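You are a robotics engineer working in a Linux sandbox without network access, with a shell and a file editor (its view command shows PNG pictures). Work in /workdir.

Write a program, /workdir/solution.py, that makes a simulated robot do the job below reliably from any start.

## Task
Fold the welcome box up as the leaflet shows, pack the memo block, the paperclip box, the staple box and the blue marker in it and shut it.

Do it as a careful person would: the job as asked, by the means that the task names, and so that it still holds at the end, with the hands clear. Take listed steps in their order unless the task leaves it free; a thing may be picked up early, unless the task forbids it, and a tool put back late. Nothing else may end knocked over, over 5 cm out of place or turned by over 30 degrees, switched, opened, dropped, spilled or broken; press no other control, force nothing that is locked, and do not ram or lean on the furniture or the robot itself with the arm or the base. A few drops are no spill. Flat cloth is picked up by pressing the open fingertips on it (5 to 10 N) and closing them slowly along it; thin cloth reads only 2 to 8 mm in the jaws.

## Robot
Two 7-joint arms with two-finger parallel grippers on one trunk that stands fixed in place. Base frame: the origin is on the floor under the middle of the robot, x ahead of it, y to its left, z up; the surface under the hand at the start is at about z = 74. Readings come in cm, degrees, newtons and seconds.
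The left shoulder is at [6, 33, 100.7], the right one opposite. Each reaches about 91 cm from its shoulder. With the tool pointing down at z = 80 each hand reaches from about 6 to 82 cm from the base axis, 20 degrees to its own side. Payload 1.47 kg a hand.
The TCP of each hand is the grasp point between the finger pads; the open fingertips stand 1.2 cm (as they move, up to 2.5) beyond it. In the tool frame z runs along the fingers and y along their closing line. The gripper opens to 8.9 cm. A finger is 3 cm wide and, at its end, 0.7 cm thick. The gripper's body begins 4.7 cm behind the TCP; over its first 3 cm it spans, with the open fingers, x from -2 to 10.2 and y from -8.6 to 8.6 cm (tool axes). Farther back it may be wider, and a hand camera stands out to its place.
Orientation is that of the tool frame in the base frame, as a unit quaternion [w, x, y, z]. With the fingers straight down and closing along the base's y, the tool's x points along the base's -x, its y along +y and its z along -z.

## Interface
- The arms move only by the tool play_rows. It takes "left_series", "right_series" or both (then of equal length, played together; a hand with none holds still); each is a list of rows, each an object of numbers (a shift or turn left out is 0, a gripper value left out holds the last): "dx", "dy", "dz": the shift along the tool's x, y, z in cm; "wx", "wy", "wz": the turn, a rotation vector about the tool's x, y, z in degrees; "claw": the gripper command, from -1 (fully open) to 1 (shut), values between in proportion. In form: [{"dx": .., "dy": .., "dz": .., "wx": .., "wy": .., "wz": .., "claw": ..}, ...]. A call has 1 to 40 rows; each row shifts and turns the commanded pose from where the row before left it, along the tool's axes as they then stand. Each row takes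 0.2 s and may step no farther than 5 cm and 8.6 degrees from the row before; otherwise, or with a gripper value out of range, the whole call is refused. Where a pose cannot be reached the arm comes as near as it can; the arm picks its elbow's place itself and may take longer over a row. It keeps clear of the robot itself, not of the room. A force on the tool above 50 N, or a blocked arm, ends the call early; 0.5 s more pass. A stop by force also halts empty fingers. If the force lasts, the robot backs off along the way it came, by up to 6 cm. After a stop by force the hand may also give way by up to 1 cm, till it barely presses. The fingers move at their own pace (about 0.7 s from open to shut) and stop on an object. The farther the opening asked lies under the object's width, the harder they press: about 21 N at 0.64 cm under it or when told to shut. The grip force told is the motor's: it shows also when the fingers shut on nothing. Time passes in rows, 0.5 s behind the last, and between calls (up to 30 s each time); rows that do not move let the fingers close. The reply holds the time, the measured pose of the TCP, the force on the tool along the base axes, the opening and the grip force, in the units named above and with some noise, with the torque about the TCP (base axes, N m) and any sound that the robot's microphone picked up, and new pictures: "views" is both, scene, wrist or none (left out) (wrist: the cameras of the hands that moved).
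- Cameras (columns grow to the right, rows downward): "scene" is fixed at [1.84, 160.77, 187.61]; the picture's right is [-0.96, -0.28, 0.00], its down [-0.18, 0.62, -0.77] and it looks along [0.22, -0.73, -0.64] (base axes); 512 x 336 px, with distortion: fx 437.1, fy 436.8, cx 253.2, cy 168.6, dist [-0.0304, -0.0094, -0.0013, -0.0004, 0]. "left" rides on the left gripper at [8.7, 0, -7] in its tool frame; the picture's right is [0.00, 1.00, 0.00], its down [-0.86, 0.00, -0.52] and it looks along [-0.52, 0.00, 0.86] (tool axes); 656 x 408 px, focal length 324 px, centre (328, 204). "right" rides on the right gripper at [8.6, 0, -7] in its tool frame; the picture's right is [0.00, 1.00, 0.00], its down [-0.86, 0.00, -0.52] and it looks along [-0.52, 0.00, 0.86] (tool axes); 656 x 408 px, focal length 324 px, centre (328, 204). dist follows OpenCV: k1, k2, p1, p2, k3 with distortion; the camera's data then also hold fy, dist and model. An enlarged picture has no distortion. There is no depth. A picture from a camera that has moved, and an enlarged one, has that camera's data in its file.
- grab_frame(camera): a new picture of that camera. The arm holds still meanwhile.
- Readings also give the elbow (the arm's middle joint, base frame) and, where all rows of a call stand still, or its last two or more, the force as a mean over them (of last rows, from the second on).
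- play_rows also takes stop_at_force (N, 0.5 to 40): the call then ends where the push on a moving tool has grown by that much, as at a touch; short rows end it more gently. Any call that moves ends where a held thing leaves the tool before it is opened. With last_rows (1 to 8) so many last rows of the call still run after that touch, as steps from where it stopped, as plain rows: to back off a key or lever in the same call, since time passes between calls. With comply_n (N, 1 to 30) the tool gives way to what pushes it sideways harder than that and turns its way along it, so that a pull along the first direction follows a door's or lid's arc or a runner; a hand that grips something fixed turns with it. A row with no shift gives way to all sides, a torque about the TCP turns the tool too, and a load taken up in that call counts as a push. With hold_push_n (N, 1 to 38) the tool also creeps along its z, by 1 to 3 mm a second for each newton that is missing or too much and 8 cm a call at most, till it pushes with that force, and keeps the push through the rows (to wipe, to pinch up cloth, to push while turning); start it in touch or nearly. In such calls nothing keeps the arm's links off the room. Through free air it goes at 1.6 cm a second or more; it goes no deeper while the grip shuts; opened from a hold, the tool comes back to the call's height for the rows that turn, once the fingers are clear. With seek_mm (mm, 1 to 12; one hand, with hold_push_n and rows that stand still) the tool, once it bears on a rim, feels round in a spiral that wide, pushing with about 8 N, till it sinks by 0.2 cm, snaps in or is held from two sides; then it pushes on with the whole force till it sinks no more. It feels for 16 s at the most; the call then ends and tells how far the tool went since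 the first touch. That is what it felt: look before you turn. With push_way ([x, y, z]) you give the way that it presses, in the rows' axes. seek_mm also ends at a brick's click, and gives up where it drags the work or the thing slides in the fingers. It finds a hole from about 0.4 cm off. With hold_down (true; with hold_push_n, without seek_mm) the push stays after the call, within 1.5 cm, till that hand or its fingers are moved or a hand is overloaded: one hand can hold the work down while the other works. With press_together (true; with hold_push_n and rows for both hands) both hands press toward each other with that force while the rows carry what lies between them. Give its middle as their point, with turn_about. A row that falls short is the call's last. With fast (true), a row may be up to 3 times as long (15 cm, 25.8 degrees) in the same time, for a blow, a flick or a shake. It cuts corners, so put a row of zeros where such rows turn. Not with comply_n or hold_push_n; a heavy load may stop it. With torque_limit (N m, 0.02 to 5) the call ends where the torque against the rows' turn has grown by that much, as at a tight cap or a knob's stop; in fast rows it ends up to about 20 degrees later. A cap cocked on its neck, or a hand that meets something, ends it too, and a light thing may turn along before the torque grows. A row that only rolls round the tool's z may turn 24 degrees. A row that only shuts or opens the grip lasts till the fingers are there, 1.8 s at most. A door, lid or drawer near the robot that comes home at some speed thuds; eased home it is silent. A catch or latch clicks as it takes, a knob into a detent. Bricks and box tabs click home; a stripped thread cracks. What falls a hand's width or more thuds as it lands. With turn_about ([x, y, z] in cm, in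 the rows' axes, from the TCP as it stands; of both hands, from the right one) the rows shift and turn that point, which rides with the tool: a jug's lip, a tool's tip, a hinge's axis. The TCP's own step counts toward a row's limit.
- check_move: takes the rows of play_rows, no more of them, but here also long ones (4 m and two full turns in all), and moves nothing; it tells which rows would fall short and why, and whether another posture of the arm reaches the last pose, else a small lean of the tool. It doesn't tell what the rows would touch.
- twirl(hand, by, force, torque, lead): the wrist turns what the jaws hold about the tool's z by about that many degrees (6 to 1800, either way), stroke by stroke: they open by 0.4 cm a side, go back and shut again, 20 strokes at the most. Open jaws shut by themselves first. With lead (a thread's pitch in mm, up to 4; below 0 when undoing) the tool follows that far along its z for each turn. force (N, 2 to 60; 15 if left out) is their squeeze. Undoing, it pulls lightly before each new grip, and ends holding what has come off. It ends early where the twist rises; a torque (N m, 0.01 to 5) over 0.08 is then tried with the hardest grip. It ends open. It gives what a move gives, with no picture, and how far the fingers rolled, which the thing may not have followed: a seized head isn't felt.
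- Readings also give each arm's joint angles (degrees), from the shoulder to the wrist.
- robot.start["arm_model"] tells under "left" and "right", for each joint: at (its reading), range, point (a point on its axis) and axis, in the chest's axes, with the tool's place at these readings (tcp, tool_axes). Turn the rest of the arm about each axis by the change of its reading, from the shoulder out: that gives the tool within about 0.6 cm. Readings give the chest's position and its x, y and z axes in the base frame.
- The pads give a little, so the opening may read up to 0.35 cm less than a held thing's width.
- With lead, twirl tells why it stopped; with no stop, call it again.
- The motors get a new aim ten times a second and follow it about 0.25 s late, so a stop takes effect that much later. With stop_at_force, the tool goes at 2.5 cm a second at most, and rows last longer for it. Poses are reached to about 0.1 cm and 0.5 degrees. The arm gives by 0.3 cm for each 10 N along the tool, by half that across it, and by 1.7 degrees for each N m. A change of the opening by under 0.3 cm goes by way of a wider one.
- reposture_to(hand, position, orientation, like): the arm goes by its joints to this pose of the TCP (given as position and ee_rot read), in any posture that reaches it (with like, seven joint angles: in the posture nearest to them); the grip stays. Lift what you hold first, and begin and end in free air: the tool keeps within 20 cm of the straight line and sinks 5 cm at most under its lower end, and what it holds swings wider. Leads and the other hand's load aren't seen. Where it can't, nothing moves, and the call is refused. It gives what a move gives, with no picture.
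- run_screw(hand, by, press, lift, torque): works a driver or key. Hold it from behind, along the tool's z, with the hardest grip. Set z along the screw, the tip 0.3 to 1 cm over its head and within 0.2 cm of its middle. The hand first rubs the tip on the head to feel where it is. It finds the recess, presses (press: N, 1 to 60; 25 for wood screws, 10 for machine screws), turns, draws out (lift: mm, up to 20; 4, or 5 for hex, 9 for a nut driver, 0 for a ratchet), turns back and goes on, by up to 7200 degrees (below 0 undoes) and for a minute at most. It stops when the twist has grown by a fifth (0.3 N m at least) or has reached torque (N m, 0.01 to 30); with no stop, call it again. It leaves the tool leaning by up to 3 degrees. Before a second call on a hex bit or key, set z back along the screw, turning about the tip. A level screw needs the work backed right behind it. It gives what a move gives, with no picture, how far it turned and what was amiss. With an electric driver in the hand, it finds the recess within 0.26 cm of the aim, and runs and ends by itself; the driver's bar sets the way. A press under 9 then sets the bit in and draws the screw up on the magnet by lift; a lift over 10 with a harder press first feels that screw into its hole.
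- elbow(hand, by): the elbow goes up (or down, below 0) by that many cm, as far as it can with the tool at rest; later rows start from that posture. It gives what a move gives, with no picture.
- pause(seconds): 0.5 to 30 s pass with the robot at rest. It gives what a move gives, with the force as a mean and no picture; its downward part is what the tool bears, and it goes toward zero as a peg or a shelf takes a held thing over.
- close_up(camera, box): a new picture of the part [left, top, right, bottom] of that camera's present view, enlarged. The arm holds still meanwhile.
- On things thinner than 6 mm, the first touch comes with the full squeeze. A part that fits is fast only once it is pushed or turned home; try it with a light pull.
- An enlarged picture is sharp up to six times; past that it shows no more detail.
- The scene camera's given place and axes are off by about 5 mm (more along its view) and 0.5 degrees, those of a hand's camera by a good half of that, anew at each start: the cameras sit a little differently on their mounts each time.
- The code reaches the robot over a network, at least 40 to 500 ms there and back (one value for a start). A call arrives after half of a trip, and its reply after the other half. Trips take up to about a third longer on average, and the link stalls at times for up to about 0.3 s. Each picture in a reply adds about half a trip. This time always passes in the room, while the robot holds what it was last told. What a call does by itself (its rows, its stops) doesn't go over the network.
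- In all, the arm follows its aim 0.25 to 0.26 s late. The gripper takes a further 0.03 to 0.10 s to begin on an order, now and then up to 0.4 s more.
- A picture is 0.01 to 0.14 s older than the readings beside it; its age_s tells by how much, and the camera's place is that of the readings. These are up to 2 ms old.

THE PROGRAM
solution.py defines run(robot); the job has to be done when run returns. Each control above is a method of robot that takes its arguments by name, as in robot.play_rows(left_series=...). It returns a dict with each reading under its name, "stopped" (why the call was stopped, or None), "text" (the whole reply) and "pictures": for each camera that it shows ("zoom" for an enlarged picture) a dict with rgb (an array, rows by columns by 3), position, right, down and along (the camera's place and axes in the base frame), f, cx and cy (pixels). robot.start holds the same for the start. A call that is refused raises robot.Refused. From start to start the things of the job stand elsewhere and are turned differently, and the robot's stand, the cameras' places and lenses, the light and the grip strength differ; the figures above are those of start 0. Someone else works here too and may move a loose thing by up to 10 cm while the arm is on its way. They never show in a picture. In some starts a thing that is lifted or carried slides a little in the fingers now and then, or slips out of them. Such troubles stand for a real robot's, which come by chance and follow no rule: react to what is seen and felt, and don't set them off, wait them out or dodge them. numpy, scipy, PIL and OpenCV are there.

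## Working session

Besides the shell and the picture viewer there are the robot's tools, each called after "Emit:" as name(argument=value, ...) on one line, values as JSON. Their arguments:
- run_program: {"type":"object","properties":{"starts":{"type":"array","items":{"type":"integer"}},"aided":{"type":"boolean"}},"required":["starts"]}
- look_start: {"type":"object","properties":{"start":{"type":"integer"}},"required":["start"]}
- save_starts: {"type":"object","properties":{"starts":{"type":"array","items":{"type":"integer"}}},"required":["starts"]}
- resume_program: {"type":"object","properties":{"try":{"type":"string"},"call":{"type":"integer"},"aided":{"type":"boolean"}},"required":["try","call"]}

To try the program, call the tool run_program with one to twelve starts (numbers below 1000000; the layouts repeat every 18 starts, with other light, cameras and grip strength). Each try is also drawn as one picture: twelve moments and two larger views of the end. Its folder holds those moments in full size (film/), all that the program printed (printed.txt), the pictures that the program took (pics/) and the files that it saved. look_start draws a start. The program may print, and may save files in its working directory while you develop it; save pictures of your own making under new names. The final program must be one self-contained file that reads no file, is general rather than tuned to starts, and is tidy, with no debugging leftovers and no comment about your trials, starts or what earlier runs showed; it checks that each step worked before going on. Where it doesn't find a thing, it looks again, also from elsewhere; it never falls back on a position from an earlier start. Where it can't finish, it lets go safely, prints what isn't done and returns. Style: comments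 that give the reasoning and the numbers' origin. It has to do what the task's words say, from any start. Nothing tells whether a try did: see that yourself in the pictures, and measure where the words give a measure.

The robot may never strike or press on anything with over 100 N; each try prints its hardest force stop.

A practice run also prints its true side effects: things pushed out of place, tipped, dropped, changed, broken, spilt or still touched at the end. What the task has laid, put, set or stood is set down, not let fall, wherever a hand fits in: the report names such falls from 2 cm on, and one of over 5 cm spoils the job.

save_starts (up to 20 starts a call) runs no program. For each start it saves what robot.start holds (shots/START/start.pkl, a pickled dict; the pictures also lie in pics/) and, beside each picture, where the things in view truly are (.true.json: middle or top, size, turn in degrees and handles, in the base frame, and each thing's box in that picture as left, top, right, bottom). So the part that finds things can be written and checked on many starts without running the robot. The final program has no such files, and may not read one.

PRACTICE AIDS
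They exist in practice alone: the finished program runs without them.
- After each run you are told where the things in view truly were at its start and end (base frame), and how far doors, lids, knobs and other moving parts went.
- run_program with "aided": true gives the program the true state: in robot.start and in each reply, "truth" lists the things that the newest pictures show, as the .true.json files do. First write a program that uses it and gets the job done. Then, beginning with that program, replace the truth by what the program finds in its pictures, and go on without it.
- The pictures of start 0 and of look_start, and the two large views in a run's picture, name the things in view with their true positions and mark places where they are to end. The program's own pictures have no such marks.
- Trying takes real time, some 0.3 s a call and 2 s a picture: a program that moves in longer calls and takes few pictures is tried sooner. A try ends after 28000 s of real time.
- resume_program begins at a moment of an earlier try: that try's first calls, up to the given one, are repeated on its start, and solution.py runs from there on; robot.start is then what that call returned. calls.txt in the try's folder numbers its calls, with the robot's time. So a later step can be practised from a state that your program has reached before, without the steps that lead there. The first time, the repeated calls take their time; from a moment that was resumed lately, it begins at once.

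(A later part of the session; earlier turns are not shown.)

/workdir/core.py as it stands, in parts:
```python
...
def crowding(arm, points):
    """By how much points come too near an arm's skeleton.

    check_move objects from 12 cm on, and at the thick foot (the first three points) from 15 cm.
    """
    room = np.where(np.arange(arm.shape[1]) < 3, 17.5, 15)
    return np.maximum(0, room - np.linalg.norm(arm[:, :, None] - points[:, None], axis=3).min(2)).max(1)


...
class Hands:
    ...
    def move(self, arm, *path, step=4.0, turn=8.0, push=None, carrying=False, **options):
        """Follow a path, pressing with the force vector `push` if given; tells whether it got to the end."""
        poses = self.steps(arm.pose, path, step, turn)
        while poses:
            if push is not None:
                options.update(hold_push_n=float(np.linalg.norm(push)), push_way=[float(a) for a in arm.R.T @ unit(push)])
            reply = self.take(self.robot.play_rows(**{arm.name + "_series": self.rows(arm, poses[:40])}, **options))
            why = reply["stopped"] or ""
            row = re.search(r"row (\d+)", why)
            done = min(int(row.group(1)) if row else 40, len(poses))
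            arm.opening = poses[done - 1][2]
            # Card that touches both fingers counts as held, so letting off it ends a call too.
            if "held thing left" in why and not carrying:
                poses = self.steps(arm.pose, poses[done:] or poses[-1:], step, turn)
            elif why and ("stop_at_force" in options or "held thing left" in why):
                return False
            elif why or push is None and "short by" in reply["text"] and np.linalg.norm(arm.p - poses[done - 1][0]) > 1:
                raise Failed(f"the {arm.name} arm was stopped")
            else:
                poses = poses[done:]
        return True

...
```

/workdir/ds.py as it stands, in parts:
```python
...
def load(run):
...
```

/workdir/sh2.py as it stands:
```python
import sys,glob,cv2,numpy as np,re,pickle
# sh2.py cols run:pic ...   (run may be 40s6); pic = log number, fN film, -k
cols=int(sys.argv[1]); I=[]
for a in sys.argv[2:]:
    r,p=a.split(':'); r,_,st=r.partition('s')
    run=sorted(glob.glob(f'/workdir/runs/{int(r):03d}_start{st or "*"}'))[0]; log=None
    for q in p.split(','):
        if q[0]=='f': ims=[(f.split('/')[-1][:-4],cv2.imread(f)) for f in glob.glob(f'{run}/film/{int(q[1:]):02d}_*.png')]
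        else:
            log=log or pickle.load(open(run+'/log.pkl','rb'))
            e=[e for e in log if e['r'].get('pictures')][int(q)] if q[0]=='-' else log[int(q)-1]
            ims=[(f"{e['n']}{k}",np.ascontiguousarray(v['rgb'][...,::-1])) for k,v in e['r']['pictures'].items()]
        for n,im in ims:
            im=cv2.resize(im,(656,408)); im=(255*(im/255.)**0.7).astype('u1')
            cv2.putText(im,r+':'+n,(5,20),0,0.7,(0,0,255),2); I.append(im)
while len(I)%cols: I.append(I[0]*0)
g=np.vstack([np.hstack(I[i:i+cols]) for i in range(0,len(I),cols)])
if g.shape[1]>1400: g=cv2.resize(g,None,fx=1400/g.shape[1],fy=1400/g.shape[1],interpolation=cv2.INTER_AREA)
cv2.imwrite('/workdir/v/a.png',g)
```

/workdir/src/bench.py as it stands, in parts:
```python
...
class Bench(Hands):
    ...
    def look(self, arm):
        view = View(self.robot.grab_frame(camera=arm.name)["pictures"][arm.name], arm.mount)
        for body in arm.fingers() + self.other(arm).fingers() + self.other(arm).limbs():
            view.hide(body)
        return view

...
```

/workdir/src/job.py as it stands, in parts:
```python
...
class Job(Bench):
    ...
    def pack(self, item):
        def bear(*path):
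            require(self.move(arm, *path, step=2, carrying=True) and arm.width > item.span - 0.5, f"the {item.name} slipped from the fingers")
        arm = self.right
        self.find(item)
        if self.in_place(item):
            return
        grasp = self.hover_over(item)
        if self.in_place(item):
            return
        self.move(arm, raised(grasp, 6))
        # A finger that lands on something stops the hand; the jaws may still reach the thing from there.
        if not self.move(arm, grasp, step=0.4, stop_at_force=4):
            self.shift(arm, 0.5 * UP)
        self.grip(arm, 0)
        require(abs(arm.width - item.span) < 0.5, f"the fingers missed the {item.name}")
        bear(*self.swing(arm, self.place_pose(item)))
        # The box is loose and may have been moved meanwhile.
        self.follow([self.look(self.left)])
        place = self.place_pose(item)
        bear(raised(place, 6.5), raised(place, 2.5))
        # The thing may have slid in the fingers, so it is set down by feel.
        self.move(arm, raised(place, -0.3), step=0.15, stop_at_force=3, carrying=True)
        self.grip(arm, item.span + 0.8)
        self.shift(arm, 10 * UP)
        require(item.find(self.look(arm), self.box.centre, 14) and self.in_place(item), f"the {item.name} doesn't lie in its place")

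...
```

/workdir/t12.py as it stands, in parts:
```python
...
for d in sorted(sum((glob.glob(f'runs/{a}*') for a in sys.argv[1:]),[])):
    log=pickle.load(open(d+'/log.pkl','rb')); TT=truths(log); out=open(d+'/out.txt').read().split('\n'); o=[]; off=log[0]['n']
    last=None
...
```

```bash
cd /workdir; sed -n '6,20p' runs/057_start66/out.txt | cut -c1-170; cat > lg2.py <<'E'
import sys,glob,pickle,numpy as np
# compact: lg2.py 57s66 l 88-99
r,_,st=sys.argv[1].partition('s'); run=sorted(glob.glob(f'/workdir/runs/{int(r):03d}_start{st}'))[0]
log=pickle.load(open(run+'/log.pkl','rb')); off=log[0]['n']
for a in sys.argv[3:]:
  lo,_,hi=a.partition('-')
  for n in range(int(lo),int(hi or lo)+1):
    e=log[n-off]; r=e['r']; k=e['kw']
    if e['name'] in('grab_frame','check_move'): continue
    d=''.join(f"{x[0]}{len(v)}" if 'series' in x else f" p{v:.0f}" if x=='hold_push_n' else f" s{v}" if x in('stop_at_force','seconds') else '' for x,v in k.items()) or e['name'][:4]
    print(n,d,*[f"{r[s+'_position']} F{np.round(r[s+'_force']).astype(int).tolist()} w{r[s+'_width']} g{r[s+'_grip_force']:.0f}".replace(', ',' ') for s in('left','right') if s[0] in sys.argv[2]],(r.get('stopped') or '')[:60])
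E
python3 lg2.py 57s66 lr 88-100;  python3 lg2.py 57s66 r 46-54
```

```text
36 go<hop<steady 736:0.96/258:0.98/687:0.95 err[-0.05 -0.16] 0.5
46 go<fold_side<fold_sides 707:0.95/149:0.97 err[ 0.04 -0.08] 0.6
59 check<fold_side<fold_sides 318:0.98 err[ 0.1  -0.05] -0.2 NS=88(88) NFE=-15(-15) NBE=-16(-15)
  place [-4.5 -0. ] 5 home [-4.06  0.12] 5
71 go<hop<bring 777:0.96/598:0.93/376:0.90 err[-0.09 -0.11] -0.1
81 hop<steady<fold_sides 623:0.93/329:0.98 err[-0.07 -0.12] -0.2
91 go<fold_side<fold_sides 572:0.92/188:0.89 err[ 0.09 -0.18] -0.1
103 check<fold_side<fold_sides 316:0.73 err[ 0.14 -0.3 ] 0.4 FS=51(2) FFE=-4(0) FBE=7(0)
TROUBLE 103 the far side stands at only 51 degrees | ['fold_sides', 'fold_side', 'check', 'require']
116 survey 763:0.89/862:0.90 err[ 0.07 -0.1 ] 0.5
  place [-0.  2.] 0 home [-4.15  1.52] 6
124 go<hop<bring 789:0.96/775:0.90/389:0.86 err[-0.01 -0.14] 0.4 FS=34(2) FFE=-8(0)
133 hop<steady<fold_sides 729:0.91/343:0.82 err[-0.06 -0.11] 0.3 FS=25(2) FFE=-12(0) FBE=-10(0)
143 go<fold_side<fold_sides 697:0.88/221:0.78 err[ 0.03 -0.15] 0.4 FS=36(3) FFE=-5(0) FBE=-1(0)
151 check<fold_side<fold_sides 326:0.72 err[ 0.23 -0.31] 0.7 FS=54(3) FFE=-0(0) FBE=5(0)
88 repo [45.75 47.66 107.04] F[0 0 -1] w5.51 g0 [43.86 15.09 76.78] F[-6 -3 34] w5.94 g11 
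90 l10 [61.92 23.55 84.01] F[0 -1 -1] w5.97 g0 [43.86 15.1 76.78] F[-6 -4 34] w5.94 g12 
92 l2 [62.09 23.88 76.46] F[0 0 -1] w5.97 g0 [43.86 15.1 76.77] F[-5 -4 34] w5.94 g12 
93 l5 p4 [62.18 23.86 76.11] F[0 0 4] w5.97 g0 [43.86 15.11 76.78] F[-6 -4 33] w5.94 g11 
94 l5 p4 [62.18 23.86 76.11] F[-1 0 4] w5.97 g0 [43.86 15.11 76.78] F[-6 -3 34] w5.94 g11 
95 l7 p9 [61.43 23.98 76.29] F[9 1 0] w5.97 g0 [43.85 15.12 76.77] F[-5 -2 33] w5.94 g11 
96 l19 p9 [61.08 23.77 76.18] F[8 0 0] w5.97 g0 [43.81 15.14 76.77] F[-6 -2 35] w5.94 g12 
97 l14 p9 [59.39 23.79 78.43] F[1 0 0] w5.97 g0 [43.78 15.18 76.77] F[-7 -1 34] w5.94 g11 
98 l15 [52.74 24.12 78.28] F[0 0 0] w5.97 g0 [43.79 15.19 76.77] F[-7 -2 34] w5.94 g12 
99 l1 [53.04 24.11 78.7] F[0 0 0] w5.97 g0 [43.79 15.19 76.77] F[-7 -2 35] w5.94 g11 
100 l1 [52.86 24.05 78.36] F[0 0 1] w5.97 g0 [43.79 15.19 76.77] F[-6 -2 35] w5.94 g12 
47 r2 [31.22 18.88 76.72] F[0 0 0] w5.98 g0 
48 r5 p4 [31.3 18.89 76.1] F[-1 -2 4] w6.04 g1 
49 r5 p4 [31.3 18.89 76.11] F[0 0 3] w6.04 g1 
50 r7 p9 [32.06 18.73 76.08] F[-10 -2 4] w6.05 g2 
51 r19 p9 [32.57 18.84 76.16] F[-9 1 0] w6.01 g0 
52 r14 p9 [33.73 18.64 78.68] F[-9 0 3] w6.01 g0 
53 r15 [40.73 17.86 78.98] F[-8 -2 6] w6.12 g3 
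54 r1 [40.93 17.88 78.69] F[-10 -4 10] w6.23 g5 
```

```bash
cd /workdir && cat > t15.py <<'E'
import pickle,glob,sys,numpy as np
np.set_printoptions(suppress=True,precision=2,linewidth=220)
rows=[]
for d in sorted(sum((glob.glob(f'runs/{a}*') for a in sys.argv[1:]),[])):
    log=pickle.load(open(d+'/log.pkl','rb')); k=0
    for i,e in enumerate(log[:-2]):
        for h in('left','right'):
            if len(e['kw'].get(h+'_series',[]))==19 and abs(e['kw'].get('hold_push_n',0)-9)<.01:
                P=[np.array(log[j]['r'][h+'_position']) for j in range(i-2,i+2)]; F=[np.array(log[j]['r'][h+'_force']) for j in range(i-2,i+2)]
                w=P[3]-P[0]; w[2]=0; w/=np.linalg.norm(w); rad=P[0]-[6,33 if h=='left' else -33,0]; rad[2]=0; r=np.linalg.norm(rad); rad/=r
                kind='far' if h=='left' else 'front' if log[i+1]['kw'].get('hold_push_n',9)<5 else 'near'
                rows.append((kind,d[5:].replace('start',''),r,-9*w@rad,F[0][2],P[1][2]-P[0][2],F[1][2],(P[1]-P[0])@w,(P[2]-P[1])@w,P[2][2]-P[0][2],F[2][2],-F[3]@w,F[3][2]))
print('r Frad | Fz0 dz1 Fz1 adv1 adv2 dz2 Fz2 | Fend Fzend')
for kind in('near','far','front'):
    A=np.array([x[2:] for x in rows if x[0]==kind]); print(kind,len(A)); print(' min ',A.min(0)); print(' mean',A.mean(0)); print(' max ',A.max(0))
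    if kind=='far':
        for x in sorted((x for x in rows if x[0]==kind),key=lambda x:-x[5])[:9]: print('  ',x[1],np.array(x[2:]))
E
python3 t15.py 054 056 057
```

```text
r Frad | Fz0 dz1 Fz1 adv1 adv2 dz2 Fz2 | Fend Fzend
near 29
 min  [31.51 -7.82  2.4  -0.07  2.6   0.48  0.01  0.02 -0.6  -0.02 -0.4 ]
 mean [50.19 -4.48  4.4   0.01  5.02  0.72  0.48  0.05  1.8   8.26  1.43]
 max  [65.6   0.78  6.7   0.04 11.1   0.96  0.56  0.09  5.   10.47  3.4 ]
far 28
 min  [42.2   6.85  2.2   0.03 -1.3   0.43  0.34  0.01 -1.3   0.8  -1.2 ]
 mean [52.05  8.21  4.14  0.15 -0.26  0.75  0.39  0.05 -0.29  6.93  0.15]
 max  [58.1   8.99  5.5   0.25  1.    1.2   0.45  0.1   1.7   8.6   1.2 ]
   056_20 [48.74  8.95  4.5   0.25  0.2   0.78  0.38  0.04 -0.2   5.97 -1.1 ]
   056_52 [57.72  8.97  4.2   0.24  0.1   0.85  0.35  0.03 -0.3   7.06 -1.1 ]
   054_27 [47.6   7.57  3.8   0.22  0.5   0.68  0.4   0.03 -0.7   7.42  0.9 ]
   057_58 [51.92  8.62  4.4   0.22  1.    0.58  0.37  0.02  0.6   7.28  0.3 ]
   054_34 [57.04  8.86  4.2   0.19  0.1   0.43  0.35  0.06 -0.3   7.77  0.  ]
   057_64 [50.08  8.71  4.6   0.19 -0.7   0.66  0.41  0.06 -1.    6.09  0.1 ]
   054_29 [50.68  8.96  2.2   0.19 -0.6   0.57  0.38  0.02  1.    6.63  0.  ]
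   054_35 [56.66  8.93  4.    0.18  0.5   0.86  0.37  0.03  0.2   6.19 -1.2 ]
   056_26 [47.81  8.99  4.2   0.18 -1.3   0.71  0.45  0.04 -1.2   6.67  0.4 ]
front 27
 min  [42.25 -8.8   1.6  -0.03  1.1   0.45  0.28  0.03  0.2   1.36 -1.6 ]
 mean [51.28 -4.34  4.61  0.    4.67  0.77  0.33  0.06  2.23  2.43 -0.16]
 max  [59.76 -0.24  6.1   0.04  7.    1.03  0.41  0.09  4.9   3.35  1.3 ]
```

```bash
cd /workdir && sed -n '/pack the four/,$p' runs/057_start61/out.txt | grep -v "follow<\|survey" | cut -c1-130 | head -22; echo; grep -B3 -A2 TROUBLE runs/057_start58/out.txt | cut -c1-170; echo; grep -B3 -A3 "TROUBLE.*wing" runs/057_start60/out.txt | cut -c1-170; echo; grep -B3 "TROUBLE.*isn" runs/057_start55/out.txt | cut -c1-170
```

```text
== 382 pack the four things [1054s]
   385 memo block [0.9  0.98] [ -8.38 -51.06] 29 False err [-0.13  0.05] z 75.3
   390 memo block [0.95 1.  ] [ -8.34 -51.12] 31 False err [-0.08 -0.  ] z 75.3
   401 memo block [0.97 1.  ] [ 0.18 -1.38] 89 True err [-0.01  0.09] z 75.2
   405 paperclip box [0.6  0.96] [ -9.64 -41.36] -54 False err [0.28 0.2 ] z 75.4
   410 paperclip box [0.65 0.99] [ -9.92 -41.57] -54 False err [ 0.03 -0.05] z 75.4
TROUBLE 413 the fingers missed the paperclip box | ['pack_all', 'pack', 'require']
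   428 memo block [0.64 0.71] [0.38 0.04] 85 True err [0.07 1.4 ] z 75.2
   431 paperclip box [0.64 0.95] [ -7.79 -50.03] -59 False err [0.17 0.2 ] z 75.4
   436 paperclip box [0.64 0.99] [ -8.01 -50.2 ] -58 False err [-0.03  0.  ] z 75.4
   447 paperclip box [0.65 0.98] [-5.13 -1.87] 89 True err [ 0.01 -0.02] z 75.3
   451 staple box [0.63 0.94] [-15.71 -45.71] -62 False err [0.16 0.35] z 75.3
   456 staple box [0.63 1.  ] [-15.99 -45.93] -60 False err [-0.09  0.1 ] z 75.3
   467 staple box [0.65 0.98] [ 4.96 -1.76] 90 True err [-0.03  0.05] z 75.2
   471 blue marker [0.95 0.93] [ -2.42 -60.99] 34 False err [-0.48 -0.44] z 75.3
   476 blue marker [0.9  0.94] [ -1.9 -60.5] 34 False err [-0.03  0.11] z 75.3
TROUBLE 480 the fingers missed the blue marker | ['pack_all', 'pack', 'require']
   489 memo block [0.32 0.9 ] [-0.01 -1.35] -89 True err [-0.14  0.  ] z 75.2
   490 paperclip box [0.72 0.81] [-4.75 -1.74] -87 True err [0.41 0.1 ] z 75.3
   501 staple box [0.63 0.96] [ 4.93 -1.73] -88 True err [-0.09 -0.05] z 75.2
   504 blue marker [0.97 0.93] [ -2.01 -61.39] 33 False err [-0.59 -0.4 ] z 75.3
   509 blue marker [0.93 0.95] [ -1.4  -61.01] 33 False err [-0.04  0.05] z 75.3

157 hop<steady<fold_ears 429:0.98/662:0.94 err[ 0.03 -0.01] 0.4
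167 go<fold_ear<fold_ears 611:0.94/406:0.96 err[ 0.05 -0.05] 0.6
   ! 168 stopped in row 4 (right hand): the force on the tool passed its limit at 50 N (the readings are from after the stop); the commanded pose is now the me
TROUBLE 168 the right arm was stopped | ['fold_ears', 'fold_ear', 'move']
180 survey 839:0.95/397:0.95 err[0.03 0.  ] 0.4
188 go<hop<steady 862:0.94/414:0.97/771:0.96 err[0.01 0.04] 0.5 FFE=-26(-27)

330 hop<steady<fold_wing 747:0.94/343:0.97 err[ 0.04 -0.02] 0.5
340 go<fold_wing 725:0.94/508:0.84 err[0.07 0.06] 0.5
355 check<fold_wing 832:0.91 err[0.14 0.04] 0.1 BW=35(36)
TROUBLE 355 the far wing stands at only 85 degrees | ['fold_wing', 'check', 'require']
364 survey 892:0.91/811:0.91 err[-0.01 -0.06] 0.4 BW=34(35) fwing=93(99)
== 364 fold the near wing [849s]
  place [ 1.5 -0. ] -5 home [ 0.16 15.59] -3

280 hop<take_flap<raise_back 806:0.92/317:0.97 err[ 0.03 -0.06] -0.1
288 go<take_flap<raise_back 771:0.92/572:0.94 err[ 0.01 -0.08] -0.4
317 check<raise_back 70:0.89 err[-0.06 -0.42] -1.0 BW=88(37) REJECTED
TROUBLE 317 the box isn't where it was | ['raise_back', 'check', 'see', 'require']
```

```bash
cd /workdir && python3 lg2.py 57s61 r 477-480 510-519; python3 lg2.py 57s58 r 165-168; python3 sh2.py 2 57s61:476,509 57s58:167 57s55:317
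```

```text
477 r1 [52.03 -41.0 83.24] F[0 0 0] w3.02 g0 
478 r16 s4 [51.74 -41.12 77.82] F[0 0 2] w3.02 g0 stopped in row 16 (right hand): the force on the tool change
479 r1 [51.79 -41.13 78.32] F[0 0 0] w3.02 g0 
480 r2 [51.88 -41.17 78.61] F[-1 -1 5] w0.0 g23 
510 r1 [52.66 -41.58 83.2] F[0 -1 0] w3.07 g0 
511 r16 s4 [52.42 -41.64 77.04] F[1 -1 1] w3.07 g1 
512 r2 [52.43 -41.65 77.07] F[0 0 1] w2.04 g28 
513 r40 [46.03 19.24 83.86] F[-1 0 0] w2.13 g28 
514 r3 [45.38 24.34 83.67] F[0 -1 -2] w2.09 g28 
516 r3 [45.34 24.21 79.58] F[0 0 0] w2.05 g27 
517 r18 s3 [45.22 24.26 78.62] F[0 1 0] w1.99 g28 stopped in row 9 (right hand): the force on the tool changed
518 r2 [45.25 24.25 78.7] F[-1 1 2] w2.6 g0 
519 r3 [45.16 24.35 88.65] F[0 0 0] w2.6 g0 
166 r8 [63.05 14.49 85.95] F[0 0 0] w0.0 g20 
168 r18 [62.87 14.65 79.39] F[0 1 0] w0.0 g0 stopped in row 4 (right hand): the force on the tool passed 
```

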